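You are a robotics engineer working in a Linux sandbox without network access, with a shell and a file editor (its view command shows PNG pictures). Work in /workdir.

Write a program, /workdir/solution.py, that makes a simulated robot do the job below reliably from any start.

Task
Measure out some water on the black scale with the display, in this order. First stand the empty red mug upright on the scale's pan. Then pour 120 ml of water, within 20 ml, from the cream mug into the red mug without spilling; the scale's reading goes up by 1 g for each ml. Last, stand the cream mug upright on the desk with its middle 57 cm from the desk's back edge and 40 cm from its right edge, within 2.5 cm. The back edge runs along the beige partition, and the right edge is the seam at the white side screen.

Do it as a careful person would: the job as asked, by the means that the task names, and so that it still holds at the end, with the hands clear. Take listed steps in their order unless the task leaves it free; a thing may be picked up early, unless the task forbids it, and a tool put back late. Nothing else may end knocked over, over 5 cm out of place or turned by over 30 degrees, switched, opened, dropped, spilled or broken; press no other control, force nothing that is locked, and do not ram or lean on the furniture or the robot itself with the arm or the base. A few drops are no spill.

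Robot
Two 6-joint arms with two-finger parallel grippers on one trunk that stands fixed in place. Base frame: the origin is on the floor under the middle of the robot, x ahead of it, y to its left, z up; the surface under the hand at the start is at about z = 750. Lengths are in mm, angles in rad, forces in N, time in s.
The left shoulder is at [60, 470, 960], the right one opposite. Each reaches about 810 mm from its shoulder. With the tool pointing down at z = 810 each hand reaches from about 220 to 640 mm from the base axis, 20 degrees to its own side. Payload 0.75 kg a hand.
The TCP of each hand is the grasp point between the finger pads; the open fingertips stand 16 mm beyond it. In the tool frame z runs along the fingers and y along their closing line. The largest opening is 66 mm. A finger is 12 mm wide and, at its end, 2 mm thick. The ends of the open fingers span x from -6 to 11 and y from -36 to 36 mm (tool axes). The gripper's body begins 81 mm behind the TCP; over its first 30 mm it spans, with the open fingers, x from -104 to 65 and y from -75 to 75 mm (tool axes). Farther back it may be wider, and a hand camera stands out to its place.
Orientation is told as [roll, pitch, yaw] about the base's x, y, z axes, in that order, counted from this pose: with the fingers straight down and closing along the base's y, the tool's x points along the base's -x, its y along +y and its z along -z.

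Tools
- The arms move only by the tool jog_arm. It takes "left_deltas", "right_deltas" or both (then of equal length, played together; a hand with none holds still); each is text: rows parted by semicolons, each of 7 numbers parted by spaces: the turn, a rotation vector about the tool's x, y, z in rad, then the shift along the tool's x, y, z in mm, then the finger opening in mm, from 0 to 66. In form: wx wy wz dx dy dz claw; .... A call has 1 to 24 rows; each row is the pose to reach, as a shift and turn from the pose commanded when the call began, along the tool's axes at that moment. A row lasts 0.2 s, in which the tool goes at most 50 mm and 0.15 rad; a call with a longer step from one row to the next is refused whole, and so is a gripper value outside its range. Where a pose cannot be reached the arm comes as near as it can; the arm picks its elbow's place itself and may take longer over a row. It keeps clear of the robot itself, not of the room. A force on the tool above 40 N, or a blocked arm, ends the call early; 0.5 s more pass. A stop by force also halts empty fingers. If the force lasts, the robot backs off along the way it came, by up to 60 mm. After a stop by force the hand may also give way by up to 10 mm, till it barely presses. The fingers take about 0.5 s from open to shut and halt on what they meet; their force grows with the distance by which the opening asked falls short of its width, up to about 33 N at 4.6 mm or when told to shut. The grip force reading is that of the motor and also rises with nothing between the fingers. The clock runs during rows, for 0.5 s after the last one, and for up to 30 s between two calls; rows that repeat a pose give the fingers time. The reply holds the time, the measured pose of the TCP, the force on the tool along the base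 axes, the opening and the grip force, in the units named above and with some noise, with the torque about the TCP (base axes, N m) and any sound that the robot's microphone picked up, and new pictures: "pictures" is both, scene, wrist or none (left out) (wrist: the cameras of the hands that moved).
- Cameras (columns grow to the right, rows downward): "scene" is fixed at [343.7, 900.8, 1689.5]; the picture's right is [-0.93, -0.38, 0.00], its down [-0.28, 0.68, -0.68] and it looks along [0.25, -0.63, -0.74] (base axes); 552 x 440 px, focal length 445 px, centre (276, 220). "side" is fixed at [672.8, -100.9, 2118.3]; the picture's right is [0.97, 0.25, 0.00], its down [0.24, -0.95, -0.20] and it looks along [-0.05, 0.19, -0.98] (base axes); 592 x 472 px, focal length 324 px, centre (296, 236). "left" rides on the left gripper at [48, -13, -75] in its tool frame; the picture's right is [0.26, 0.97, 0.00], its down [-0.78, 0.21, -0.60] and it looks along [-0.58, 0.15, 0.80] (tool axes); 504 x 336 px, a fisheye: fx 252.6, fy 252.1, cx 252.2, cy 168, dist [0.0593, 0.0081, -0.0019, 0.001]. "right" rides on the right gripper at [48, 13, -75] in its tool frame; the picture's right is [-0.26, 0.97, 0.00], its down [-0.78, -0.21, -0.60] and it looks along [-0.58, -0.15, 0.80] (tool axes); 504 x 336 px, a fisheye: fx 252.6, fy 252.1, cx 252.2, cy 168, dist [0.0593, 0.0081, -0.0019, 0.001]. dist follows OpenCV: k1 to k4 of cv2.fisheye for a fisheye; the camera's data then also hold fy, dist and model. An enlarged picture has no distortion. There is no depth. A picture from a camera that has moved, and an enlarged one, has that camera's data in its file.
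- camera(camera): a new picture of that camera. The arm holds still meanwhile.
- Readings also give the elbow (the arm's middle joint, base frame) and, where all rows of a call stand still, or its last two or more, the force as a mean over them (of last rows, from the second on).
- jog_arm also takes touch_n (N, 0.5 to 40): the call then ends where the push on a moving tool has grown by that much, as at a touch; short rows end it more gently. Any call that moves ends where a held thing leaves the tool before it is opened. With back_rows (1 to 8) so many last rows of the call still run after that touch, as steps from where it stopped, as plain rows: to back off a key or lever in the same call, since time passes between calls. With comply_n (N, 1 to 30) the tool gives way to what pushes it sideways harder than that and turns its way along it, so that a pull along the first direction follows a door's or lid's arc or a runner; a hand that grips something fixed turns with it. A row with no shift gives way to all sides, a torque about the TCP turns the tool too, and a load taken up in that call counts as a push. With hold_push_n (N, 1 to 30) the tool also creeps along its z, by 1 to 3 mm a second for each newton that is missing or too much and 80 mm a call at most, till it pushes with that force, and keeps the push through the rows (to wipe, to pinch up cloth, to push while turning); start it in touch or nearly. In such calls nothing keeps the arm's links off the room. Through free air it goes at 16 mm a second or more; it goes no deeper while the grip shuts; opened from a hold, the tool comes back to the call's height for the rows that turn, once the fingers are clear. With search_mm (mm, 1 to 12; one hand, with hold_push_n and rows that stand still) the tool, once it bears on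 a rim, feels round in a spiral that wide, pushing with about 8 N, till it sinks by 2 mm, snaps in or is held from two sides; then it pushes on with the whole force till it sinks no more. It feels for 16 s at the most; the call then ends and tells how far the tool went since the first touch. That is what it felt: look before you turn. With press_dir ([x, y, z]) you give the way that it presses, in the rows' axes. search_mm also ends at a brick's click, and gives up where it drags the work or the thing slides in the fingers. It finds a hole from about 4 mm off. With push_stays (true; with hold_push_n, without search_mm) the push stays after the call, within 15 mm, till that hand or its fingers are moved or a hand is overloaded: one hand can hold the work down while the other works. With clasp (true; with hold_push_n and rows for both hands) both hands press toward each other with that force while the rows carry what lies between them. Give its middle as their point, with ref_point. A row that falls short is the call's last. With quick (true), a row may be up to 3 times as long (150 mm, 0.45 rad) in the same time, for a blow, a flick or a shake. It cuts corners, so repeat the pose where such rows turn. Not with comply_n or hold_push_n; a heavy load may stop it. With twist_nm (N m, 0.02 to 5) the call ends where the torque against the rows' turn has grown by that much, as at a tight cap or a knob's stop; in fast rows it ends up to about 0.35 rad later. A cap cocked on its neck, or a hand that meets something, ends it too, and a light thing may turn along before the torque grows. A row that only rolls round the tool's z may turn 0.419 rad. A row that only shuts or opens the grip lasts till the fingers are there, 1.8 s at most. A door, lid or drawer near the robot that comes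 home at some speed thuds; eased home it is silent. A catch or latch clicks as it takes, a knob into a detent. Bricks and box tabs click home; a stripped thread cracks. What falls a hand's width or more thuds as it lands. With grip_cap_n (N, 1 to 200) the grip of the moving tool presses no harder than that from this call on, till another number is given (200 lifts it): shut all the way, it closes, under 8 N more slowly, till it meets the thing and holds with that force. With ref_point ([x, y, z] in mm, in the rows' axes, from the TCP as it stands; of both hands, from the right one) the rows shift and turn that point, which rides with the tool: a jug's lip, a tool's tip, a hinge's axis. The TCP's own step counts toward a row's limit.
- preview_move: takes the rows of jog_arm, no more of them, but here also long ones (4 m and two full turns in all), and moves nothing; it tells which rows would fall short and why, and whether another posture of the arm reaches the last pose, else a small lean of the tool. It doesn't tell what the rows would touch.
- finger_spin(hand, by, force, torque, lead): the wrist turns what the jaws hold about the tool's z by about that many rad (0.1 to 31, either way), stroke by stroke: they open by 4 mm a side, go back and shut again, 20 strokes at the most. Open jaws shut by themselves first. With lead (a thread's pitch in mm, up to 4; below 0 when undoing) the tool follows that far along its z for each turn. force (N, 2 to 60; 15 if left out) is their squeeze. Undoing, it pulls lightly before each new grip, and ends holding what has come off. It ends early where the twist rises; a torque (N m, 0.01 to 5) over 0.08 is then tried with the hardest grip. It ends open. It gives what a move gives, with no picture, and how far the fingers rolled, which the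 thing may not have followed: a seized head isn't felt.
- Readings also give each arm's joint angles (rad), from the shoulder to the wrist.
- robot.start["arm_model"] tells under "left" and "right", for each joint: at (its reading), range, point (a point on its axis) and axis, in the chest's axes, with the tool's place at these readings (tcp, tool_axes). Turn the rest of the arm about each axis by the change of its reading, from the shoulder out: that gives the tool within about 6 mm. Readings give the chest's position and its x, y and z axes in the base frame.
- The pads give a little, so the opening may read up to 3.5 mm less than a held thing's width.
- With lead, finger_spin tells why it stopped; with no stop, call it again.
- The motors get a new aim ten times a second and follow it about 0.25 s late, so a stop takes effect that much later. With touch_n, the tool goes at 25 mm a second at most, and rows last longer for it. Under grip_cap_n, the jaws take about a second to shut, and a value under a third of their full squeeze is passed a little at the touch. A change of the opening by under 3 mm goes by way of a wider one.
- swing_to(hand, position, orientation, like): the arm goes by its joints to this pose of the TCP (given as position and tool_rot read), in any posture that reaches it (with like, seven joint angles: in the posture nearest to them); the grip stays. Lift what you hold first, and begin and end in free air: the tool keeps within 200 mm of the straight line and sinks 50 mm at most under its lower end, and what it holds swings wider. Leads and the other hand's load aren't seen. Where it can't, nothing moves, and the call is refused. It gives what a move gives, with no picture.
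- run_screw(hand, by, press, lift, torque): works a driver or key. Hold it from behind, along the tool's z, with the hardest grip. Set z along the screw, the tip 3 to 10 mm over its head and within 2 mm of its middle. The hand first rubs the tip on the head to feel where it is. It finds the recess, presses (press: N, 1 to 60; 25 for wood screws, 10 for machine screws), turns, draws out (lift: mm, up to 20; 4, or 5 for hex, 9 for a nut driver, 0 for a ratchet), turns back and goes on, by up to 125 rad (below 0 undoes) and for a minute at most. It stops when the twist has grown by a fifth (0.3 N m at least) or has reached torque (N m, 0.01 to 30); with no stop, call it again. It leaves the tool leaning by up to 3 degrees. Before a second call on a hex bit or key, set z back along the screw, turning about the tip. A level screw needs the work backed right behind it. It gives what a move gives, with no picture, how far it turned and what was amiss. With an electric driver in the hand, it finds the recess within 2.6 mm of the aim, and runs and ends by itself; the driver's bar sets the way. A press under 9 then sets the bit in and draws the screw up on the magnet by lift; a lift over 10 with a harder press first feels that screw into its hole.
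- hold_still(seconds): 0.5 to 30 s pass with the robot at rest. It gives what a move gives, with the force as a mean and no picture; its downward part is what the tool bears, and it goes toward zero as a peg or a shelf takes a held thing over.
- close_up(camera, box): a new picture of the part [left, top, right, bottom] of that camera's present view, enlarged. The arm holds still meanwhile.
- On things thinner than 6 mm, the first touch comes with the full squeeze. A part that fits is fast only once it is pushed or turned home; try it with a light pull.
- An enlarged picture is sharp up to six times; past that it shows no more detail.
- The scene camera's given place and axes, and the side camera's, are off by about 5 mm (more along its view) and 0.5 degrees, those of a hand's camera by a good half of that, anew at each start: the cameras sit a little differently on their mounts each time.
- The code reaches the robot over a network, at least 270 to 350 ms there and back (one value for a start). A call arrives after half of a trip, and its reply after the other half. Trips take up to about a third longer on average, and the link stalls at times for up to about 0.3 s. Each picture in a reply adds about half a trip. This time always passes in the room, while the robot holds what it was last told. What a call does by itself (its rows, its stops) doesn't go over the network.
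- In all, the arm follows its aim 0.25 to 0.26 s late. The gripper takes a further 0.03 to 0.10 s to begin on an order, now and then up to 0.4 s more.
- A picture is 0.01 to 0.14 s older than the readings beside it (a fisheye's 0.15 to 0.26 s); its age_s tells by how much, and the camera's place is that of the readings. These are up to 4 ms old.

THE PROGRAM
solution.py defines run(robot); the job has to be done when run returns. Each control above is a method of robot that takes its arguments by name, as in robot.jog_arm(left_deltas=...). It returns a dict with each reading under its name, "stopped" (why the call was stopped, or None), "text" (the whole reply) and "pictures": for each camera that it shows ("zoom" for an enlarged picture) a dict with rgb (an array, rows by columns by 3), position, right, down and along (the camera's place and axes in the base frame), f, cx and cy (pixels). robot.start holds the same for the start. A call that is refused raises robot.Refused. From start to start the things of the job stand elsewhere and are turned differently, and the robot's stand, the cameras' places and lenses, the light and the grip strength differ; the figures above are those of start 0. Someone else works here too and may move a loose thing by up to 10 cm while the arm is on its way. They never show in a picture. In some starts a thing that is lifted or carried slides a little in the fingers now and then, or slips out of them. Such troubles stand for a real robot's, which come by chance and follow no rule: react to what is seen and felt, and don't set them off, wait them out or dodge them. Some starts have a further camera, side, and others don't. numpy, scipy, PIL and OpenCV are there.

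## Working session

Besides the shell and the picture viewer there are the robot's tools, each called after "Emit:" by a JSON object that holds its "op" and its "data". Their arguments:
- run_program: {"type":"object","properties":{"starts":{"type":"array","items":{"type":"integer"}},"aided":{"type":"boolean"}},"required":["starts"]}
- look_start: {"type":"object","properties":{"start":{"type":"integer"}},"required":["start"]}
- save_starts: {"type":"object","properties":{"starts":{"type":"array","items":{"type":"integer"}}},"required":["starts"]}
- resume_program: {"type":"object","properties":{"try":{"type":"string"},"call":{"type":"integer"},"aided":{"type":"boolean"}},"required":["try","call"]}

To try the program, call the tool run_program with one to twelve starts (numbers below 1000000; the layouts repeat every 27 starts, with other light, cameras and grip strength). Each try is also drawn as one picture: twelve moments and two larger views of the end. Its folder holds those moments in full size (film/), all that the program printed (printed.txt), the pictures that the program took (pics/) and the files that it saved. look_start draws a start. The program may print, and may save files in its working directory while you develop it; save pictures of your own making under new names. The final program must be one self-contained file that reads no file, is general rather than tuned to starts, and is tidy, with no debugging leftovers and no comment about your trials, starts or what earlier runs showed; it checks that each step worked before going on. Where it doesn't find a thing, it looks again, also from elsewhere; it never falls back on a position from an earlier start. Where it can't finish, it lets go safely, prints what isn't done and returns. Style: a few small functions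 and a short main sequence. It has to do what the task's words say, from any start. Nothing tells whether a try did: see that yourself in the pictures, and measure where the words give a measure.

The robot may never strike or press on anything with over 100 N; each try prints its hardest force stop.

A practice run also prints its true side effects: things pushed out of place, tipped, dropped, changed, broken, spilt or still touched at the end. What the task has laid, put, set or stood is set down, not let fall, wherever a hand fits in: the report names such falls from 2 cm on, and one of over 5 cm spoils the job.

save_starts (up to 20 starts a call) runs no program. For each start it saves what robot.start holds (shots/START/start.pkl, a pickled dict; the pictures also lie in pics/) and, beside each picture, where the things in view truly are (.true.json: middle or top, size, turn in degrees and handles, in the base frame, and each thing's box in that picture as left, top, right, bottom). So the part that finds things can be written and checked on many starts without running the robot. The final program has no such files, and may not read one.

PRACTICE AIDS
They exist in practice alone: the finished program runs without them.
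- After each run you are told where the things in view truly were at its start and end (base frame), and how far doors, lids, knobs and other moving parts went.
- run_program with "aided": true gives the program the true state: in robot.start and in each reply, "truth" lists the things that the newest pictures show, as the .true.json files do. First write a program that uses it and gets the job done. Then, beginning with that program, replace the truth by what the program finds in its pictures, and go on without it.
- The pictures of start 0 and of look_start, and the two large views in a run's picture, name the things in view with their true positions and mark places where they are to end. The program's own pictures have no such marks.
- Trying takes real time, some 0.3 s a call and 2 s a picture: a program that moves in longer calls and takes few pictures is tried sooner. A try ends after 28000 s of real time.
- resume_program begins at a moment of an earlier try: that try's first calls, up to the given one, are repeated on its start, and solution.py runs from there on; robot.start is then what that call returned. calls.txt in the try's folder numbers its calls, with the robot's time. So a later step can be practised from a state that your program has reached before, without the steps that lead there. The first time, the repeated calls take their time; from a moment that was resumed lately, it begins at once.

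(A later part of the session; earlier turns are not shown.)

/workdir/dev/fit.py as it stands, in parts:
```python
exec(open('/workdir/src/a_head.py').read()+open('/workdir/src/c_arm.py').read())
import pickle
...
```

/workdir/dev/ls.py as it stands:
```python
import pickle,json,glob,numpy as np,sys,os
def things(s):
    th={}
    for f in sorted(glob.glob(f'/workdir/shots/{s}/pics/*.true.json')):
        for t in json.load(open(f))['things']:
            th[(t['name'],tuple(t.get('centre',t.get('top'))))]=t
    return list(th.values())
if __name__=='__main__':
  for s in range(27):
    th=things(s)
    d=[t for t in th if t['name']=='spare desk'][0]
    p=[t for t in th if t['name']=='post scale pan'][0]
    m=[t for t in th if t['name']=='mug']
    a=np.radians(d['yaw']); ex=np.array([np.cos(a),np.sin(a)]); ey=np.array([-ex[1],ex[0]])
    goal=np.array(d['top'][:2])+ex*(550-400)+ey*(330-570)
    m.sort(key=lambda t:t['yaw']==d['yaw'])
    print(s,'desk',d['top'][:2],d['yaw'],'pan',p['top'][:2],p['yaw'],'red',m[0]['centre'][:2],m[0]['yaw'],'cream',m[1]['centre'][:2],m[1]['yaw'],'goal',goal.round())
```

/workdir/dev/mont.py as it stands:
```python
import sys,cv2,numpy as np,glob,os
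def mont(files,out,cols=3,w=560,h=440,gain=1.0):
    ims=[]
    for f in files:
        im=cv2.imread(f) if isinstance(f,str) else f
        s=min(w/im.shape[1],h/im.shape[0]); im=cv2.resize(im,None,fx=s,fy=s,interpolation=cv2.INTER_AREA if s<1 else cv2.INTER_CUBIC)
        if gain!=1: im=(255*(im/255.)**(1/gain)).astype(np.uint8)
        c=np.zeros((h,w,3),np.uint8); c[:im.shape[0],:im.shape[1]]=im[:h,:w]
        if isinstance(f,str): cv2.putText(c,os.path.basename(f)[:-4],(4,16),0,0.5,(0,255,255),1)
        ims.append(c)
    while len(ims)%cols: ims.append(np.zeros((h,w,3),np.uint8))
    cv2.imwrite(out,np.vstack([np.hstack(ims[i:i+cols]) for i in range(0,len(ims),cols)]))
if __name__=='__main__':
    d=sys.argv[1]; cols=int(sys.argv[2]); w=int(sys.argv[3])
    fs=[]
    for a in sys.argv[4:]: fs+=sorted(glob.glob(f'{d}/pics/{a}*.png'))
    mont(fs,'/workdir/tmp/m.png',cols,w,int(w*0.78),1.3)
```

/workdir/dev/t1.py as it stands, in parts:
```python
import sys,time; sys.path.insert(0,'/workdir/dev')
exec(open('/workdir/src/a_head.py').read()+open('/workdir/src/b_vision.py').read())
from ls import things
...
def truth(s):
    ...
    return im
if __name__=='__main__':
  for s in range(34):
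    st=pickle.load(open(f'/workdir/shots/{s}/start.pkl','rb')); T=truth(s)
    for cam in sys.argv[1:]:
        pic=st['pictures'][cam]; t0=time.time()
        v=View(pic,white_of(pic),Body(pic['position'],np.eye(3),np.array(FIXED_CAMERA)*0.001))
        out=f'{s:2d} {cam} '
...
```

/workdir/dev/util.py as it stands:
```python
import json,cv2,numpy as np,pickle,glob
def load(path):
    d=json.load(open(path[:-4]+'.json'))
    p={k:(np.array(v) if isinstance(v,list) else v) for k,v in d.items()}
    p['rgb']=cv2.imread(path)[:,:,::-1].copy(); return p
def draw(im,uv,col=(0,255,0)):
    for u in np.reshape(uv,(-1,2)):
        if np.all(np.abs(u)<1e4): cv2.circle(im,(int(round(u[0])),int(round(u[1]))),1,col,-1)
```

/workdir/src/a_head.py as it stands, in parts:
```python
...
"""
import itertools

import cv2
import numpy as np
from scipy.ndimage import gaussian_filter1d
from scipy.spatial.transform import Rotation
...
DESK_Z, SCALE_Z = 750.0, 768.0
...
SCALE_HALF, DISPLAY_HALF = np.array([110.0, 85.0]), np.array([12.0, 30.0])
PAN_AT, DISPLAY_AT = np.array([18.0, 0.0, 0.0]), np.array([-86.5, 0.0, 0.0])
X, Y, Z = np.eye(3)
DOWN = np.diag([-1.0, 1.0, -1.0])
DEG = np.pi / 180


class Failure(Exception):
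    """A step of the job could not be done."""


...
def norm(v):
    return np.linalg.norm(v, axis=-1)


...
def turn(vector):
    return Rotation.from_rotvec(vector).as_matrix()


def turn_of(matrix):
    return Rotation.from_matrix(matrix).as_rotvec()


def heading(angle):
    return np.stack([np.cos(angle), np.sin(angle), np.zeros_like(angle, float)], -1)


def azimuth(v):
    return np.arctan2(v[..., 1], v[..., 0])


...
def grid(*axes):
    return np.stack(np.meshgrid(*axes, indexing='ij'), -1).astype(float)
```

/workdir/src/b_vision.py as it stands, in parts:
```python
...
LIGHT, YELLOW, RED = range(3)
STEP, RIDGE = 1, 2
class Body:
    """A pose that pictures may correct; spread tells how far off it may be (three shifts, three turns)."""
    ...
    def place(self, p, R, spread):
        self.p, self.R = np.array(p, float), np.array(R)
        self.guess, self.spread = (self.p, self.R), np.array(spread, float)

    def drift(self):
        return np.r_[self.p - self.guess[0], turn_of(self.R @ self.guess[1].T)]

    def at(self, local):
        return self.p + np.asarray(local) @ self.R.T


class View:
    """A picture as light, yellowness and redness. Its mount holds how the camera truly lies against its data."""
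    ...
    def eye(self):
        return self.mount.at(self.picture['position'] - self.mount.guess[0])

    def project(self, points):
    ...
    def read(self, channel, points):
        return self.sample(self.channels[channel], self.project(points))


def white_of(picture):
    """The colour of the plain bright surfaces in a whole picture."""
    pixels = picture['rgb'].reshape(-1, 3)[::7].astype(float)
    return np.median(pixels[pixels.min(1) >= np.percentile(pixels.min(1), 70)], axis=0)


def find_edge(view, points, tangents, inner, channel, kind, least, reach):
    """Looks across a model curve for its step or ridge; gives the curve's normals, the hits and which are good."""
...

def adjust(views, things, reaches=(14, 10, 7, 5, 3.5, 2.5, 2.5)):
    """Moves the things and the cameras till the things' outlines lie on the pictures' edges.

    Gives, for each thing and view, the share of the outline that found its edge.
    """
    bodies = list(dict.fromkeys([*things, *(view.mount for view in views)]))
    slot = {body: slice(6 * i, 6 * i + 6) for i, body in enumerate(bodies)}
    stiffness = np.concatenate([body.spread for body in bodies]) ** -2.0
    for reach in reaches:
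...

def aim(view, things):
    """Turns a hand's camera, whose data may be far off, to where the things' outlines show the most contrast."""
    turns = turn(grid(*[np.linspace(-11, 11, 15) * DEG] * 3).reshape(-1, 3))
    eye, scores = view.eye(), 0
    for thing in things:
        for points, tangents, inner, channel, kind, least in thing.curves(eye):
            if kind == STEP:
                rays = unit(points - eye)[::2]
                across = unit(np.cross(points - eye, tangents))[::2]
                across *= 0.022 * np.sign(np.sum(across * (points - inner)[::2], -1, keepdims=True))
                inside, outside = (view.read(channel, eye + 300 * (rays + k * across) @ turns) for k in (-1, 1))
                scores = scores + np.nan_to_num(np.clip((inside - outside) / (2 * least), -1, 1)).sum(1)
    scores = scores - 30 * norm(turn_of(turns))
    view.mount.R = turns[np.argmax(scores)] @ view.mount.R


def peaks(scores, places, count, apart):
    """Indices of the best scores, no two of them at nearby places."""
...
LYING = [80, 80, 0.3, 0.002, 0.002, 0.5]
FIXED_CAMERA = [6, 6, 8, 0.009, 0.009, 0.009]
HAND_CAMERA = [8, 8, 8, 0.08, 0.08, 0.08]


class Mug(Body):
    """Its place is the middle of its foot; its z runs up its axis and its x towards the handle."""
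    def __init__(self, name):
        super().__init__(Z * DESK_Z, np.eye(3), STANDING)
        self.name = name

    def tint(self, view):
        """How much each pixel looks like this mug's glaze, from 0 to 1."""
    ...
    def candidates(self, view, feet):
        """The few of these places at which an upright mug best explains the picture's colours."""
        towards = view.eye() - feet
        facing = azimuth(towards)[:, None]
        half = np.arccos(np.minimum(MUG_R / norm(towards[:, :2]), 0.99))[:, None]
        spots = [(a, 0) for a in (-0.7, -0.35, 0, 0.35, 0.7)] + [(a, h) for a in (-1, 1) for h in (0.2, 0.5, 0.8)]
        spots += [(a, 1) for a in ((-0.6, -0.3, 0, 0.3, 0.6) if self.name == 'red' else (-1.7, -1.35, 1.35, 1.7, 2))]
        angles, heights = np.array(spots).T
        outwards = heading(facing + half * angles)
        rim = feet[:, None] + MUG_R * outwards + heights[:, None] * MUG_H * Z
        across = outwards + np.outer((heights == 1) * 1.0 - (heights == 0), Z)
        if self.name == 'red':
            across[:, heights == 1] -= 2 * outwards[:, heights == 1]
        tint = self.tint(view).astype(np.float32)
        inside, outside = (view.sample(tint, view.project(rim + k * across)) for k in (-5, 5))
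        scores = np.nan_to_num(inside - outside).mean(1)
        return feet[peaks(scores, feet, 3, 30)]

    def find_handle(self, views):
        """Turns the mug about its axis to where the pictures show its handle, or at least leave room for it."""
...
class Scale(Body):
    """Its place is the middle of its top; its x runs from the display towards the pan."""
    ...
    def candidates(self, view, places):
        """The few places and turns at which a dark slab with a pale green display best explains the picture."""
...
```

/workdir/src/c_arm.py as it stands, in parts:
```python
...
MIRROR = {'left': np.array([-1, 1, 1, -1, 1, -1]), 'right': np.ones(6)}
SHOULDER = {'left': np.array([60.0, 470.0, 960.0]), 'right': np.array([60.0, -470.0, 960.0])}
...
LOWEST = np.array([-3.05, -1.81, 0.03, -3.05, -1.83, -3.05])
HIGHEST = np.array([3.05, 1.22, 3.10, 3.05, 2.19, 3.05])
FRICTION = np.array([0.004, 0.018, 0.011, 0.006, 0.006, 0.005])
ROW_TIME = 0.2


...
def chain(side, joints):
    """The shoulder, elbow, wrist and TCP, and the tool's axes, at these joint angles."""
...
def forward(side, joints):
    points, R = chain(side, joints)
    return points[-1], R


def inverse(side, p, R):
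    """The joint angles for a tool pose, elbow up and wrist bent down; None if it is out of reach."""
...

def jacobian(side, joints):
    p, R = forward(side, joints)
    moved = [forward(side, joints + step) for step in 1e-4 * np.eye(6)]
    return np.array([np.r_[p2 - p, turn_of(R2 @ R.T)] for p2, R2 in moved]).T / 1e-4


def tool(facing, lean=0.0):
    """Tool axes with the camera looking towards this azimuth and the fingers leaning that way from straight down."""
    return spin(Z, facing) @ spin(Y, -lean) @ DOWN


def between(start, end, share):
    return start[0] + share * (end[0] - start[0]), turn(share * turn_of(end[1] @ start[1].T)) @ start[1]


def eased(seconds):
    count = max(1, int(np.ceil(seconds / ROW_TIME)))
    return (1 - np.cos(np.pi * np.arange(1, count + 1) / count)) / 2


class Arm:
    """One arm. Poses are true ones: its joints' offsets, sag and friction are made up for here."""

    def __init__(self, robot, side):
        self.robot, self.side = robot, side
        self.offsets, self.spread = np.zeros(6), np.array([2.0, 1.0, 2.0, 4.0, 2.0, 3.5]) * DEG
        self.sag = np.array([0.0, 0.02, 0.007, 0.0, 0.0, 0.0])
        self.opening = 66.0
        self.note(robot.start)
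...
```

View /workdir/tmp/m.png

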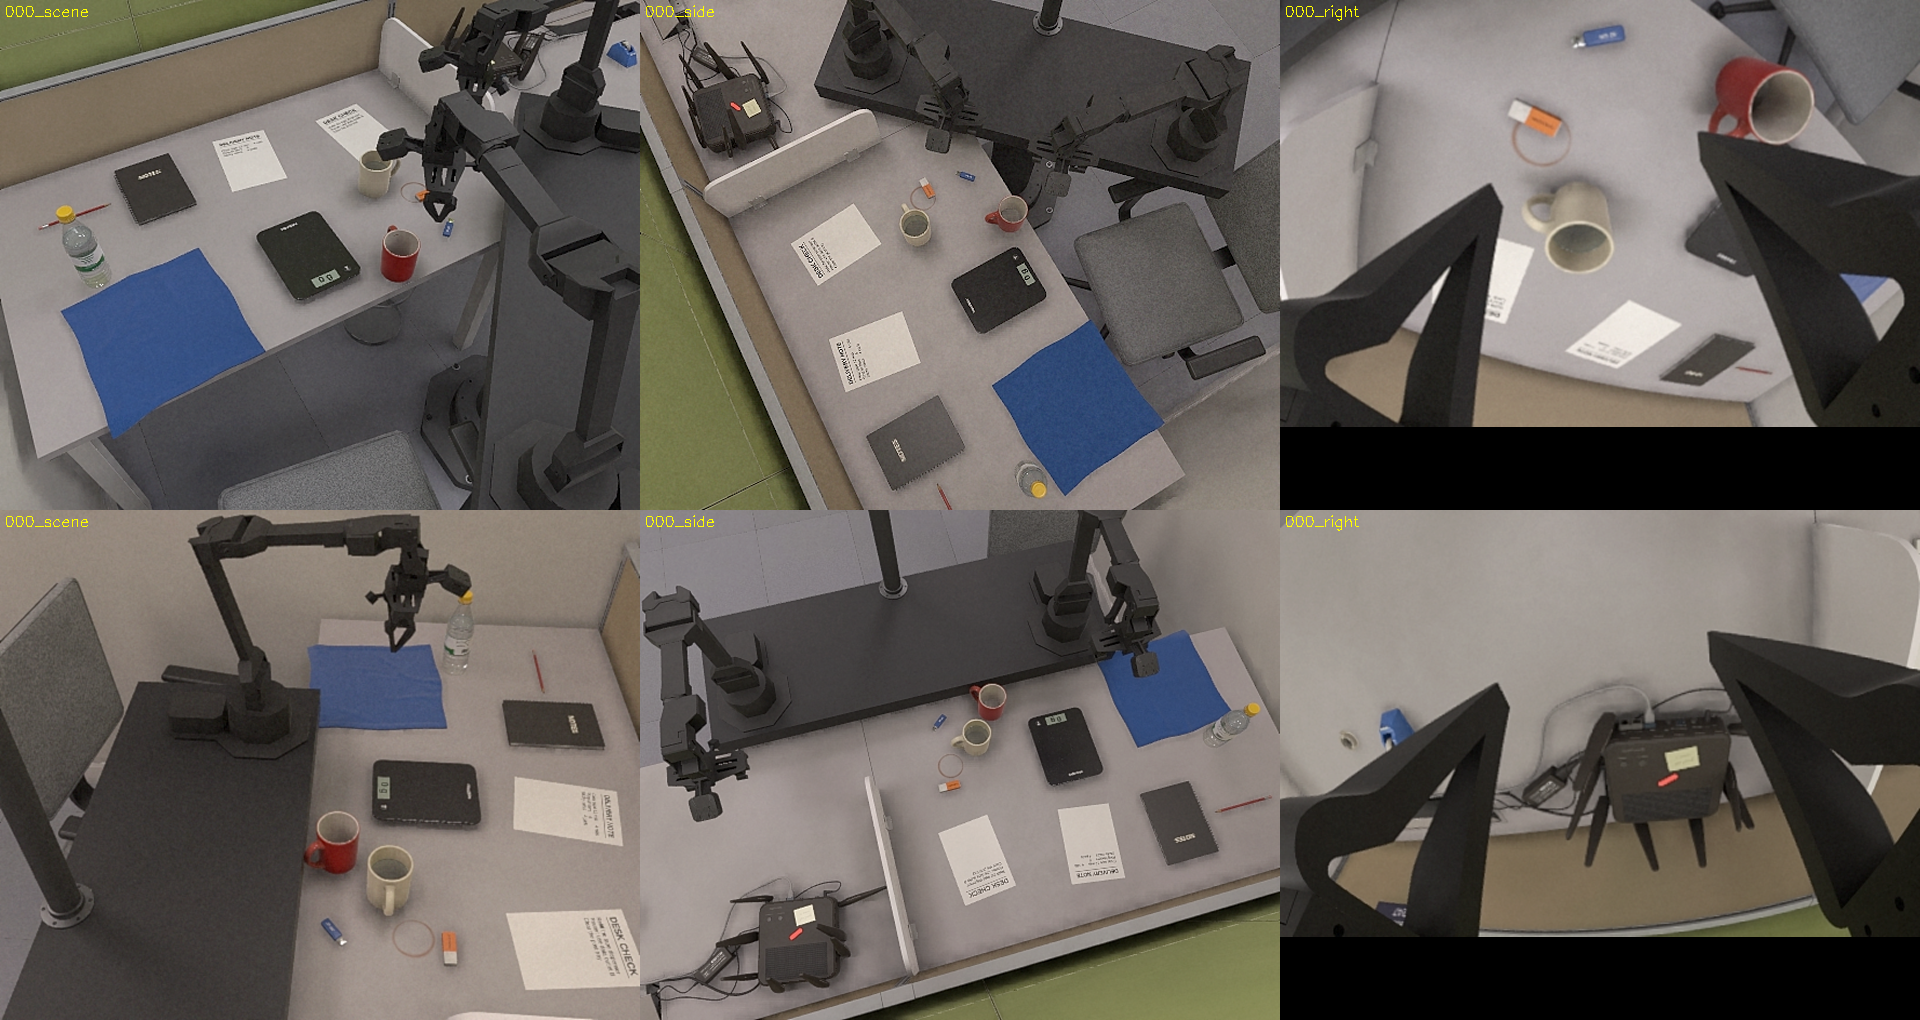

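```bash
cd /workdir && cat > dev/ortho.py <<'E'
import sys; sys.argv=sys.argv[:1]
exec(open('/workdir/dev/t1.py').read().split("if __name__")[0])
ims=[]
for s,cam in ((16,'scene'),(16,'side'),(1,'scene'),(0,'scene')):
    st=pickle.load(open(f'/workdir/shots/{s}/start.pkl','rb')); T=truth(s); pic=st['pictures'][cam]
    v=View(pic,white_of(pic),Body(pic['position'],np.eye(3),FIXED_CAMERA))
    c,a=T['desk']
    g=grid(np.arange(450,-50,-1.),np.arange(100,-800,-1.))
    P=c+g[...,1:]*heading(a)+g[...,:1]*Z
    px=v.project(P).astype(np.float32)
    im=cv2.remap(pic['rgb'][:,:,::-1].copy(),px,None,cv2.INTER_LINEAR)
    for z in range(0,450,100): cv2.line(im,(0,450-z),(30,450-z),(0,0,255)); cv2.putText(im,str(z),(32,450-z),0,.5,(0,0,255))
    for x in range(0,800,100): cv2.line(im,(100+x,440),(100+x,460),(0,0,255))
    ims.append(im); print(s,c,a/DEG)
cv2.imwrite('/workdir/tmp/m.png',np.vstack([np.hstack(ims[:2]),np.hstack(ims[2:])]))
for s in range(27):
    st=pickle.load(open(f'/workdir/shots/{s}/start.pkl','rb')); T=truth(s)
    print(s,st['left_position'],st['right_position'],'corner',T['desk'][0][:2].round(),[(t['name'][:3],t['centre'][:2]) for t in things(s) if t['name'] in('eraser','usb stick')])
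E
python3 dev/ortho.py
```

```text
16 [ 601.44 -742.11  750.  ] -45.0
16 [ 601.44 -742.11  750.  ] -45.0
1 [ 601.44 -742.11  750.  ] -45.0
0 [ 671.44 -672.11  750.  ] -45.0
0 [262.7, 123.3, 1107.1] [276.1, -88.2, 1077.1] corner [ 671. -672.] [('usb', [368.0, -42.0]), ('era', [426.0, -129.0])]
1 [336.9, 109.9, 1050.5] [261.7, -124.9, 1084.4] corner [ 601. -742.] [('usb', [297.0, -113.0]), ('era', [346.0, -190.0])]
2 [279.6, 77.6, 1049.5] [329.5, -129.0, 1050.5] corner [ 601. -742.] [('usb', [297.0, -113.0]), ('era', [366.0, -210.0])]
3 [326.1, 441.9, 1099.4] [396.5, -469.8, 1094.9] corner [ 900. -200.] []
4 [376.7, 382.4, 1119.6] [289.4, 7.2, 1049.1] corner [1000. -250.] [('usb', [340.0, -20.0]), ('era', [549.0, -40.0])]
5 [281.1, 310.8, 1169.3] [396.3, -469.4, 1036.8] corner [ 900. -250.] []
6 [298.6, 293.4, 1172.3] [289.4, -21.4, 1049.5] corner [ 950. -250.] [('usb', [290.0, -20.0]), ('era', [427.0, -40.0])]
7 [412.8, 406.3, 1092.1] [289.2, -17.6, 1048.8] corner [ 900. -250.] [('usb', [240.0, -20.0]), ('era', [379.0, -40.0])]
8 [397.0, 451.0, 1074.6] [289.6, -11.9, 1049.7] corner [ 950. -250.] [('usb', [290.0, -20.0]), ('era', [384.0, -40.0])]
9 [336.1, 111.0, 1050.4] [319.9, -152.1, 1051.4] corner [ 601. -742.] [('era', [354.0, -199.0]), ('usb', [297.0, -113.0])]
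10 [329.2, 408.0, 1121.2] [290.1, -0.1, 1049.4] corner [ 900. -250.] [('usb', [240.0, -20.0]), ('era', [463.0, -40.0])]
11 [272.8, 318.1, 1153.2] [396.1, -470.3, 1036.7] corner [ 900. -250.] []
12 [306.1, 285.4, 1162.2] [289.6, -17.9, 1049.3] corner [1000. -250.] [('usb', [340.0, -20.0]), ('era', [559.0, -40.0])]
13 [359.2, 374.4, 1111.9] [289.2, 8.3, 1048.2] corner [ 950. -250.] [('usb', [290.0, -20.0]), ('era', [407.0, -40.0])]
14 [327.4, 479.4, 1094.5] [396.1, -470.7, 1036.5] corner [ 900. -200.] []
15 [286.8, 378.4, 1173.7] [396.1, -470.9, 1037.4] corner [ 900. -200.] []
16 [337.0, 109.3, 1049.9] [323.7, -143.9, 1051.0] corner [ 601. -742.] [('usb', [297.0, -113.0]), ('era', [365.0, -209.0])]
17 [328.8, 360.9, 1128.9] [396.7, -469.5, 1124.0] corner [ 900. -250.] []
18 [328.6, 423.2, 1082.0] [396.4, -469.3, 1077.9] corner [ 900. -200.] []
19 [308.8, 283.1, 1171.5] [289.7, -18.8, 1049.3] corner [ 950. -250.] [('usb', [290.0, -20.0]), ('era', [397.0, -40.0])]
20 [319.1, 271.0, 1138.3] [288.4, -31.0, 1071.3] corner [ 900. -250.] [('usb', [240.0, -20.0]), ('era', [454.0, -40.0])]
21 [288.4, 304.1, 1180.8] [287.9, -35.5, 1073.3] corner [ 950. -250.] [('usb', [290.0, -20.0]), ('era', [401.0, -40.0])]
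22 [320.2, 270.2, 1093.7] [396.2, -470.9, 1036.9] corner [ 950. -250.] [('usb', [290.0, -20.0])]
23 [295.4, 296.4, 1120.0] [289.9, -5.5, 1049.6] corner [ 950. -250.] [('usb', [290.0, -20.0]), ('era', [389.0, -40.0])]
24 [314.6, 381.1, 1144.0] [395.8, -469.9, 1037.3] corner [ 900. -250.] []
25 [282.0, 309.5, 1171.5] [396.0, -471.1, 1036.4] corner [ 900. -250.] []
26 [291.6, 301.0, 1178.6] [290.3, -8.6, 1049.5] corner [ 900. -250.] [('usb', [240.0, -20.0]), ('era', [410.0, 23.0])]
```

View /workdir/tmp/m.png

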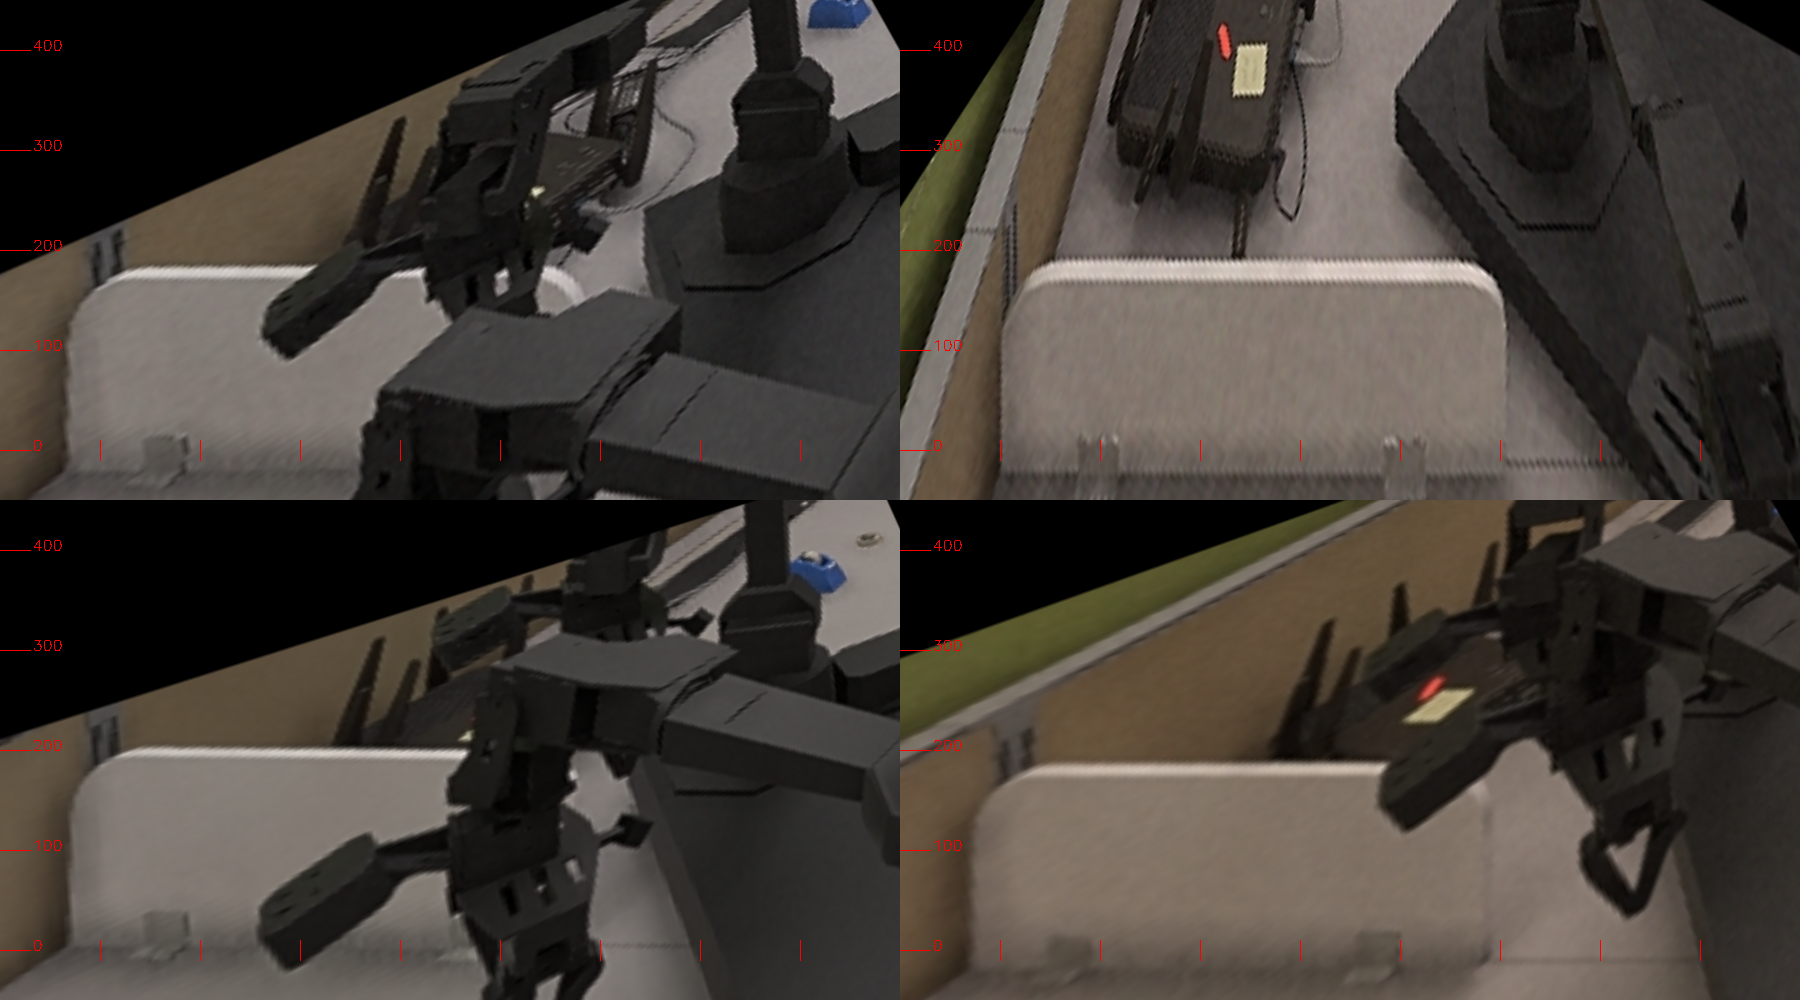

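```bash
cd /workdir && mkdir -p old && cp -r src old/src1 && python3 - <<'E'
import re
s=open('src/b_vision.py').read()
a=s.index('def adjust('); b=s.index('def aim(')
s=s[:a]+'''def adjust(pairs, bodies, covariance, reaches=(14, 10, 7, 5, 3.5, 2.5, 2.5)):
    """Moves the bodies, things or camera mounts, till the outline of each pair's thing lies on its view's edges.

    Gives the share of each outline that found its edge, and the bodies' covariance after the fit.
    """
    slot = {body: slice(6 * i, 6 * i + 6) for i, body in enumerate(bodies)}
    stiffness = np.linalg.inv(covariance)
    for reach in reaches:
        rows, misses, noises, owners = [], [], [], []
        totals = np.zeros(len(pairs))
        for i, (thing, view) in enumerate(pairs):
            for points, tangents, inner, *look in thing.curves(view.eye()):
                normals, hits, good, per_mm = find_edge(view, points, tangents, inner, *look, reach)
                totals[i] += len(points)
                points, normals, hits = points[good], normals[good], hits[good]
                pixels = view.project(points)
                slope = np.stack([np.sum((view.project(points + e) - pixels) * normals, -1) for e in (X, Y, Z)], -1)
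                row = np.zeros((len(points), len(stiffness)))
                for body, sign in ((thing, 1), (view.mount, -1)):
                    if body in slot:
                        row[:, slot[body]] = sign * np.c_[slope, np.cross(points - body.p, slope)]
                rows.append(row / per_mm)
                misses.append(np.sum((hits - pixels) * normals, -1) / per_mm)
                noises.append(np.full(len(points), 0.6 + 0.5 / per_mm))
                owners.append(np.full(len(points), i))
        rows, misses, noises, owners = map(np.concatenate, (rows, misses, noises, owners))
        pull = stiffness @ np.concatenate([body.drift() for body in bodies])
        change = np.zeros(len(stiffness))
        for slack in (1.0, 0.6, 0.4, 0.25, 0.25):
            rest = misses - rows @ change
            weights = 1 / (1 + (rest / (slack * reach + noises / 2)) ** 2) ** 2 / (2.5 * noises) ** 2
            information = (rows.T * weights) @ rows + stiffness
            change = np.linalg.solve(information, (rows.T * weights) @ misses - pull)
        for body in bodies:
            body.p, body.R = body.p + change[slot[body]][:3], turn(change[slot[body]][3:]) @ body.R
    close = np.abs(misses - rows @ change) < noises
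    return np.bincount(owners[close], minlength=len(pairs)) / totals, np.linalg.inv(information)


def fitted(thing, p, R, view):
    """A copy of a thing, fitted to one picture from this pose on, with the share of its outline that was found."""
    trial = copy.copy(thing)
    trial.place(p, R, thing.spread)
    trial.share = adjust([(trial, view)], [trial], np.diag(trial.spread ** 2))[0][0]
    return trial


'''+s[b:]
s=s.replace('''def aim(view, things):
    """Turns a hand's camera, whose data may be far off, to where the things' outlines show the most contrast."""
    turns = turn(grid(*[np.linspace(-11, 11, 15) * DEG] * 3).reshape(-1, 3))''','''def aim(view, things, widest):
    """Turns a camera, whose data may be far off, to where the things' outlines show the most contrast."""
    turns = turn(grid(*[np.linspace(-widest, widest, 15)] * 3).reshape(-1, 3))''')
s=s.replace("across *= 0.022 * np.sign","across *= 0.115 * widest * np.sign")
s=s.replace("scores = scores - 30 * norm(turn_of(turns))","scores = scores - 6 * norm(turn_of(turns)) / widest")
s=s.replace('''FIXED_CAMERA = [6, 6, 8, 0.009, 0.009, 0.009]
HAND_CAMERA = [8, 8, 8, 0.08, 0.08, 0.08]
''','''HELD = [8, 8, 8, 0.12, 0.12, 0.12]
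EXACT = [0.3, 0.3, 0.3, 0.0003, 0.0003, 0.0003]
''')
s=s.replace("return feet[peaks(scores, feet, 3, 30)]","return [(foot, np.eye(3)) for foot in feet[peaks(scores, feet, 3, 30)]]")
s+='''
    def covers(self, points):
        return np.all(np.abs((points - self.p) @ self.R)[..., :2] < SCALE_HALF, axis=-1)


class Desk(Body):
    """Its place is its back right corner; its x runs towards the back and its y to the left."""
    name = 'desk'

    def __init__(self):
        super().__init__(Z * DESK_Z, np.eye(3), EXACT)

    def curves(self, eye):
        back = [np.outer(np.linspace(y, y + 180, 10), Y) for y in range(100, 900, 200)]
        seam = np.outer(np.linspace(-SCREEN_LENGTH - 15, -SCREEN_LENGTH - 215, 30), X)
        return [(self.at(seam), self.R[:, 0], self.at(seam + 20 * Y), LIGHT, RIDGE, -0.02)] + [
            (self.at(part), self.R[:, 1], self.at(part - 20 * X), YELLOW, STEP, -0.06) for part in back]

    def find_back(self, views, scale):
        """Puts the back edge where grey turns to beige along a line; gives how clearly it does."""
        turns = turn((azimuth(scale.R[:, 0]) + np.arange(-40, 41) * DEG)[:, None] * Z)
        spots = grid(np.arange(150, 900, 4), np.arange(-450, 451, 30), [DESK_Z - SCALE_Z])
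        points = scale.p + np.einsum('aij,bcj->abci', turns, spots)
        scores = 0
        for view in views:
            beige = np.clip(np.minimum(view.read(RED, points) / 0.06, view.read(YELLOW, points) / 0.1), 0, 1)
            grey = (beige < 0.4) & (view.read(LIGHT, points) > 0.45)
            scores = scores + np.nan_to_num(beige[:, 6:] * beige[:, 4:-2] * grey[:, :-6] * grey[:, 1:-5]).sum(-1)
        angle, step = np.unravel_index(np.argmax(gaussian_filter1d(scores, 1)), scores.shape)
        self.place(points[angle, step + 3, 15], turns[angle], EXACT)
        return scores.max()

    def find_seam(self, views):
        """Slides the corner along the back edge to the thin dark line before the screen; gives how clear it is."""
        offsets = np.arange(-1000, -150, 1.5)

        def ridges(depths, height, width):
            light = np.array([view.read(LIGHT, self.at(grid(depths, offsets, [height]))[:, :, 0]) for view in views])
            sides = np.stack([np.roll(light, k, -1) for k in (-width, width)])
            return np.nan_to_num(sides.min(0) - light) * (sides.min(0) > 0.5), np.nan_to_num(light - sides.max(0))

        dark = ridges(np.arange(-SCREEN_LENGTH - 215, -SCREEN_LENGTH - 15, 8), 0, 4)[0]
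        bright = ridges(np.arange(-SCREEN_LENGTH + 60, -60, 16), SCREEN_H, 12)[1]
        seam = maximum_filter1d(np.clip(dark / 0.04, 0, 1), 3).mean(1).sum(0)
        top = maximum_filter1d(np.clip(bright / 0.08, 0, 1), 15).mean(1).sum(0)
        scores = gaussian_filter1d(seam, 1) * top
        best = np.argmax(scores)
        self.place(self.at(offsets[best] * Y), self.R, EXACT)
        return scores[best] / (0.1 + scores[np.abs(offsets - offsets[best]) > 25].max())
'''
open('src/b_vision.py','w').write(s)
s=open('src/a_head.py').read()
s=s.replace("import itertools\n","import copy\nimport itertools\n").replace("import gaussian_filter1d","import gaussian_filter1d, maximum_filter1d")
s=s.replace("X, Y, Z = np.eye(3)","SCREEN_LENGTH, SCREEN_H = 505.0, 200.0\nPLATFORM_X, PLATFORM_Z = 165.0, 835.0\nX, Y, Z = np.eye(3)")
s=s.replace('''    """A step of the job could not be done."""
''','''    """The job cannot be finished."""


class Mishap(Failure):
    """Something went amiss that another try may mend."""
''')
open('src/a_head.py','w').write(s)
s=open('src/c_arm.py').read()
a=s.index('def jacobian('); b=s.index('def tool(')
s=s[:a]+s[b:]
s=s.replace("FRICTION = np.array([0.004, 0.018, 0.011, 0.006, 0.006, 0.005])\n","""SAG_OWN, SAG_LOAD = np.array([0, 0.028, 0.012, 0, 0, 0]), np.array([0, 0.12, 0.046, 0, 0, 0])
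FRICTION = np.array([0.003, 0.012, 0.0055, 0.0045, 0.004, 0.004])
""")
s=s[:s.index('class Arm:')]+'''def strain(side, p, R):
    """How awkward a tool pose is: 0 for an easy one, infinite for one beyond the joints or near a dead point."""
    joints = inverse(side, p, R)
    if joints is None:
        return np.inf
    margins = np.r_[np.minimum(joints - LOWEST, HIGHEST - joints) - 0.15, joints[2] - 0.85, joints[4] - 0.3]
    return np.inf if margins.min() < 0 else np.sum(np.clip(1 - margins / 0.5, 0, 1) ** 2 * [1, 1, 1, 1, 1, 1, 3, 1])


class Arm:
    """One arm. Poses are true ones: its joints' offsets, sag and friction are made up for here."""

    def __init__(self, robot, side):
        self.robot, self.side = robot, side
        self.offsets, self.bias = np.zeros(6), np.zeros(6)
        self.opening, self.load = WIDE, 0.0
        self.note(robot.start)
        self.take_bearings()

    def note(self, reply):
        self.joints = np.delete(reply[self.side + '_joint angles'], 2)
        self.gap = reply[self.side + '_opening']

    def pose(self):
        return forward(self.side, self.joints + self.offsets)

    def sag(self, joints):
        """How far gravity bends each joint from its command."""
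        points = chain(self.side, joints)[0]
        out = heading(joints[0] * MIRROR[self.side][0]) / 1000
        levers = np.zeros((6, 3))
        levers[1], levers[2] = (points[1:] - points[0]) @ out, (points[1:] - points[1]) @ out
        return SAG_OWN * (levers @ [0.8, 1.0, 0.45]) + SAG_LOAD * self.load * levers[:, 2]

    def take_bearings(self):
        """Commands the pose that the arm has, since rows count from the commanded one."""
        self.command = self.joints - self.sag(self.joints)
        p, R = forward(self.side, self.command)
        with contextlib.suppress(self.robot.Refused):
            self.note(self.robot.swing_to(hand=self.side, position=p.tolist(), like=np.insert(self.command, 2, 0).tolist(),
                                          orientation=Rotation.from_matrix(R @ DOWN).as_euler('xyz').tolist()))

    def jog(self, commands):
        """Plays joint commands as rows."""
        poses = [forward(self.side, self.command)]
        for command in commands:
            start, end = poses[-1], forward(self.side, command)
            count = int(max(norm(end[0] - start[0]) / 49, norm(turn_of(end[1] @ start[1].T)) / 0.148)) + 1
            poses += [between(start, end, k / count) for k in range(1, count + 1)]
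        for first in range(0, len(poses) - 1, 24):
            p0, R0 = poses[first]
            rows = [[*turn_of(R0.T @ R), *(R0.T @ (p - p0)), self.opening] for p, R in poses[first + 1:first + 25]]
            text = '; '.join(' '.join(f'{value:.5f}' for value in row) for row in rows)
            reply = self.robot.jog_arm(**{self.side + '_deltas': text})
            self.note(reply)
            if reply['stopped']:
                self.take_bearings()
                raise Mishap(f'the {self.side} arm was stopped: {reply["stopped"]}')
        self.command = commands[-1]

    def follow(self, path, rest=2, learn=0.5):
        """Goes along true joint angles, one set a row, leading each joint by its friction and easing off at the end."""
        path = np.array(path) - self.offsets
        lead, commands = np.zeros(6), []
        for joints, step in zip(path, np.diff([self.joints, *path], axis=0)):
            lead, sag = np.clip(lead + step / 0.003, -1, 1), self.sag(joints)
            still = joints - sag - self.bias
            commands.append(still + lead * (FRICTION + 0.21 * np.abs(sag)))
        self.jog(commands + [commands[-1]] * rest + [still])
        self.bias = self.bias + learn * np.clip(self.joints - path[-1], -0.03, 0.03) * np.abs(lead)

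    def solve(self, poses):
        path = [inverse(self.side, *pose) for pose in poses]
        if any(joints is None for joints in path) or np.abs(np.diff([self.joints, *path], axis=0)).max() > 1:
            raise Mishap(f'the {self.side} hand cannot reach {poses[-1][0].round()}')
        return path

    def move(self, p, R, speed=120.0, learn=0.5):
        """Goes in a straight line, at this mean speed; a radian counts as 250 mm."""
        start = self.pose()
        length = max(norm(p - start[0]), 250 * norm(turn_of(R @ start[1].T)))
        self.follow(self.solve([between(start, (p, R), share) for share in eased(length / speed + 0.3)]), learn=learn)

    def settle(self, p, R, speed=120.0):
        """Goes to a pose and corrects what the arm falls short of it."""
        for _ in range(3):
            self.move(p, R, speed)
            now = self.pose()
            if norm(now[0] - p) < 3 and norm(turn_of(now[1] @ R.T)) < 0.02:
                return

    def travel(self, p, R):
        """Takes the empty hand to a pose by its joints, by way of a height that clears all things."""
        def raised(p, R):
            poses = [(p + rise * Z, R) for rise in np.arange(max(CLEAR_Z - p[2], 0), -20, -20).clip(0)]
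            return next((pose for pose in poses if strain(self.side, *pose) < np.inf), (p, R))

        if self.pose()[0][2] < CLEAR_Z - 20:
            self.move(*raised(*self.pose()), speed=150)
        start, end = self.joints + self.offsets, inverse(self.side, *raised(p, R))
        seconds = np.max(np.abs(end - start) / [0.35, 0.35, 0.4, 0.6, 0.5, 0.5]) + 0.5
        self.follow([start + (end - start) * share for share in eased(seconds)])
        if norm(self.pose()[0] - p) > 15:
            self.move(p, R)

    def park(self):
        self.travel(SHOULDER[self.side] + [190, 0, 140], tool(0))

    def grip(self, opening):
        self.opening = opening
        self.jog([self.command] * 4)

    def vantages(self, target, facing, nearest, height):
        """Easy poses, nearest first, from which the hand's camera looks this way at a point."""
        for back in np.arange(nearest, 700, 25):
            p = (target - back * heading(facing)) * [1, 1, 0] + height * Z
            R = tool(facing, np.arctan2(back, height - target[2]) - 14 * DEG)
            if strain(self.side, p, R) < 1.5 and p[0] > PLATFORM_X + 30:
                yield p, R
'''
s=s.replace("ROW_TIME = 0.2\n","ROW_TIME, WIDE, CLEAR_Z = 0.2, 66.0, 1020.0\n")
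open('src/c_arm.py','w').write(s)
s=open('src/a_head.py').read()
s=s.replace("import copy\n","import contextlib\nimport copy\n")
open('src/a_head.py','w').write(s)
E
cat > src/d_sight.py <<'E'


# ---------------------------------------------------------------- looking

PART = {'scene': slice(0, 6), 'side': slice(6, 12), 'left': slice(12, 18), 'right': slice(18, 24),
        'left joints': slice(24, 30), 'right joints': slice(30, 36), 'desk': slice(36, 42)}
FIXED_ERROR, HAND_ERROR = [6, 6, 8, 0.009, 0.009, 0.009], [3, 3, 3, 0.005, 0.005, 0.005]
JOINT_ERROR, DESK_ERROR = [0.04, 0.02, 0.04, 0.08, 0.04, 0.07], [20, 20, 0.1, 1e-4, 1e-4, 0.03]
POSTURE_ERROR = [1.0, 1.0, 1.0, 0.003, 0.003, 0.003]


class Sight:
    """Finds the things; learns from each look how far the cameras, the arms' joints and the desk are off."""

    def __init__(self, robot, arms):
        self.robot, self.arms = robot, {arm.side: arm for arm in arms}
        self.fixed = [camera for camera in ('scene', 'side') if camera in robot.start['pictures']]
        self.errors = np.zeros(42)
        self.covariance = np.diag(np.ravel([FIXED_ERROR] * 2 + [HAND_ERROR] * 2 + [JOINT_ERROR] * 2 + [DESK_ERROR]) ** 2)
        for arm in arms:
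            arm.offsets = self.errors[PART[arm.side + ' joints']]
        self.scale, self.red, self.cream, self.desk = Scale(), Mug('red'), Mug('cream'), Desk()
        self.things, self.known, self.seen, self.whole, self.white = [self.scale, self.red, self.cream], [], {}, {}, {}

    def linked(self, body, pose_at, spread):
        """Gives a body the pose that the errors imply, and notes how it depends on them."""
        body.place(*pose_at(self.errors), spread)
        moved = [pose_at(self.errors + step) for step in 1e-4 * np.eye(42)]
        body.links = np.array([np.r_[p - body.p, turn_of(R @ body.R.T)] for p, R in moved]).T / 1e-4
        return body

    def view(self, camera, picture):
        def pose_at(errors):
            shift, twist = errors[PART[camera]].reshape(2, 3)
            if camera in self.fixed:
                return picture['position'] + shift, turn(twist)
            p0, R0 = forward(camera, joints)
            p, R = forward(camera, joints + errors[PART[camera + ' joints']])
            return p + R @ (R0.T @ (picture['position'] - p0) + shift), R @ turn(twist) @ R0.T

        joints = self.arms[camera].joints if camera in self.arms else None
        mount = self.linked(Body(Z, np.eye(3), EXACT), pose_at, EXACT if camera in self.fixed else POSTURE_ERROR)
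        view = View(picture, self.white.setdefault(camera, white_of(picture)), mount)
        view.camera = camera
        return view

    def take(self, camera, around=None):
        """A new view; with points given, an enlarged one that shows them, if the camera can."""
        if camera in self.arms:
            self.arms[camera].note(self.robot.hold_still(seconds=0.5))
        if around is None:
            self.whole[camera] = self.robot.camera(camera=camera)['pictures'][camera]
            return self.view(camera, self.whole[camera])
        pixels = self.view(camera, self.whole[camera]).project(around)
        size = np.array(self.whole[camera]['rgb'].shape[1::-1])
        low, high = pixels.min(0).clip(0, size - 40), pixels.max(0).clip(40, size)
        box = [int(value) for value in (*low, *np.maximum(high, low + 40))]
        return self.view(camera, self.robot.close_up(camera=camera, box=box)['pictures']['zoom'])

    def track(self, thing, views):
        """Finds a thing where it was or elsewhere on the desk; gives the views that agree on it."""
        places = grid(np.arange(140, 860, 6), np.arange(-520, 680, 6), [DESK_Z]).reshape(-1, 3)
        if thing is self.scale or self.scale in self.known:
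            places[:, 2] += (SCALE_Z - DESK_Z) * (thing is self.scale or self.scale.covers(places))
        finds = []
        for view in views:
            trials = [fitted(thing, thing.p, thing.R, view)] if thing in self.known else []
            if not any(trial.share > 0.6 for trial in trials) and thing not in self.held():
                trials += [fitted(thing, *pose, view) for pose in thing.candidates(view, places)]
            finds += [(trial, view) for trial in trials if trial.share > 0.3]

        def backing(find):
            return {view: trial.share for trial, view in sorted(finds, key=lambda other: other[0].share)
                    if norm(trial.p - find[0].p) < 20}

        best = max(finds, key=lambda find: sum(backing(find).values()) + 0.1 * find[0].share, default=None)
        if best is None or sum(backing(best).values()) < 0.5:
            return []
        thing.place(best[0].p, best[0].R, thing.spread)
        self.known = list(dict.fromkeys([*self.known, thing]))
        return list(backing(best))

    def held(self):
        return [mug for mug in (self.red, self.cream) if mug.holder]

    def learn(self, pairs):
        """Fits things and cameras together, and takes over what that tells about the errors."""
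        bodies = list(dict.fromkeys(body for thing, view in pairs for body in (thing, view.mount)))
        links = np.concatenate([getattr(body, 'links', np.zeros((6, 42))) for body in bodies])
        before = links @ self.covariance @ links.T + np.diag(np.concatenate([body.spread for body in bodies]) ** 2)
        shares, after = adjust(pairs, bodies, before)
        gain = self.covariance @ links.T @ np.linalg.inv(before)
        change = gain @ np.concatenate([body.drift() for body in bodies])
        self.errors += change
        self.covariance += np.diag((0.05 * change) ** 2) - gain @ (before - after) @ gain.T
        return shares

    def look(self, *arms, first=False):
        """Finds all things anew with the fixed cameras and these arms' ones; at first, these need aiming."""
        for mug in self.held():
            mug.ride()
        around = None if first else np.concatenate([thing.p + 160 * CUBE for thing in self.things])
        views = [self.take(camera, around) for camera in self.fixed] + [self.take(arm.side) for arm in arms]
        for view in views[1:] if first and self.known else []:
            aim(view, self.known, (2.5 if view.camera in self.fixed else 11) * DEG)
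            adjust([(thing, view) for thing in self.known], [view.mount], np.diag([10, 10, 10, 0.1, 0.1, 0.1]) ** 2)
        self.seen = {thing: self.track(thing, views if self.known or not first else views[:1]) for thing in self.things}
        pairs = [(thing, view) for thing in self.things for view in self.seen[thing]]
        if pairs:
            self.learn(pairs)
        for mug in (self.red, self.cream):
            if mug.holder:
                mug.note_hold(mug.holder)
            elif self.seen[mug]:
                mug.find_handle(self.seen[mug])
        return views
E
python3 - <<'E'
s=open('/workdir/src/b_vision.py').read()
s=s.replace('''        self.name = name

''','''        self.name, self.holder, self.hold = name, None, None

    def note_hold(self, arm):
        """Notes how it now lies in an arm's hand."""
        p, R = arm.pose()
        self.holder, self.hold = arm, (R.T @ (self.p - p), R.T @ self.R)

    def ride(self):
        p, R = self.holder.pose()
        self.place(p + R @ self.hold[0], R @ self.hold[1], HELD)

''',1)
open('/workdir/src/b_vision.py','w').write(s)
s=open('/workdir/src/a_head.py').read()
s=s.replace("DEG = np.pi / 180\n","CUBE = np.array(list(itertools.product((-1.0, 1.0), repeat=3)))\nDEG = np.pi / 180\n")
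open('/workdir/src/a_head.py','w').write(s)
E
cat > dev/rec.py <<'E'


# ---- development only: records the replies
import pickle as _pickle, zlib as _zlib
np.set_printoptions(precision=1, suppress=True, linewidth=220)
class Recorder:
    def __init__(self, robot, drop_side=False):
        self.robot, self.Refused, self.log = robot, robot.Refused, []
        self.start = dict(robot.start)
        if drop_side: self.start['pictures'] = {k: v for k, v in robot.start['pictures'].items() if k != 'side'}
        self.log.append(('start', {}, self.start)); self.truth = {}; self.t = 0
    def __getattr__(self, name):
        def call(**kw):
            try: r = getattr(self.robot, name)(**kw)
            except self.Refused as e:
                self.log.append((name, kw, str(e))); print('   REFUSED', name, e); raise
            self.log.append((name, kw, r)); self.t = r.get('t', self.t)
            if r.get('stopped') or r.get('sound'): print('   STOP/SOUND', len(self.log) - 1, r.get('stopped'), r.get('sound'))
            return r
        return call
    def save(self):
        _pickle.dump(self.log, open('log.pkl', 'wb'))
E
cat > dev/e9.py <<'E'
def run(robot):
    robot = Recorder(robot)
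    try:
        left, right = Arm(robot, 'left'), Arm(robot, 'right')
        for arm in (left, right): arm.park()
        sight = Sight(robot, (left, right))
        sight.look(first=True)
        print([(t.name, t.p) for t in sight.known])
        middle = np.mean([t.p for t in sight.known], 0) + 40 * Z
        depth = azimuth(sight.scale.R[:, 0])
        for arm in (right, left):
            u = azimuth(middle - SHOULDER[arm.side])
            spots = [(middle, u + 0.4, 100, 1080), (middle, u - 0.4, 280, 1040)]
            spots += [(sight.scale.at([500, -150, 0]), depth, 350, 1120)] if arm is left else [(sight.scale.at([-50, -570, 0]), depth, 100, 1100)]
            for target, facing, nearest, height in spots:
                pose = next((pose for k in (0, 0.2, -0.2, 0.4, -0.4, 0.6, -0.6) for pose in arm.vantages(target, facing + k, nearest, height)), None)
                if pose is None: print('no vantage'); continue
                arm.travel(*pose)
                print(arm.side, pose[0], 'err', arm.pose()[0] - pose[0], turn_of(arm.pose()[1] @ pose[1].T) / DEG, 'bias', arm.bias * 1000)
                sight.look(arm, first=True)
                print('  ', {t.name: [v.camera for v in sight.seen[t]] for t in sight.things}, arm.offsets / DEG)
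            arm.park()
    finally:
        robot.save()
E
cat src/a_head.py src/b_vision.py src/c_arm.py src/d_sight.py dev/rec.py dev/e9.py > solution.py; python3 -c "import solution"
```

```text
(no output)
```

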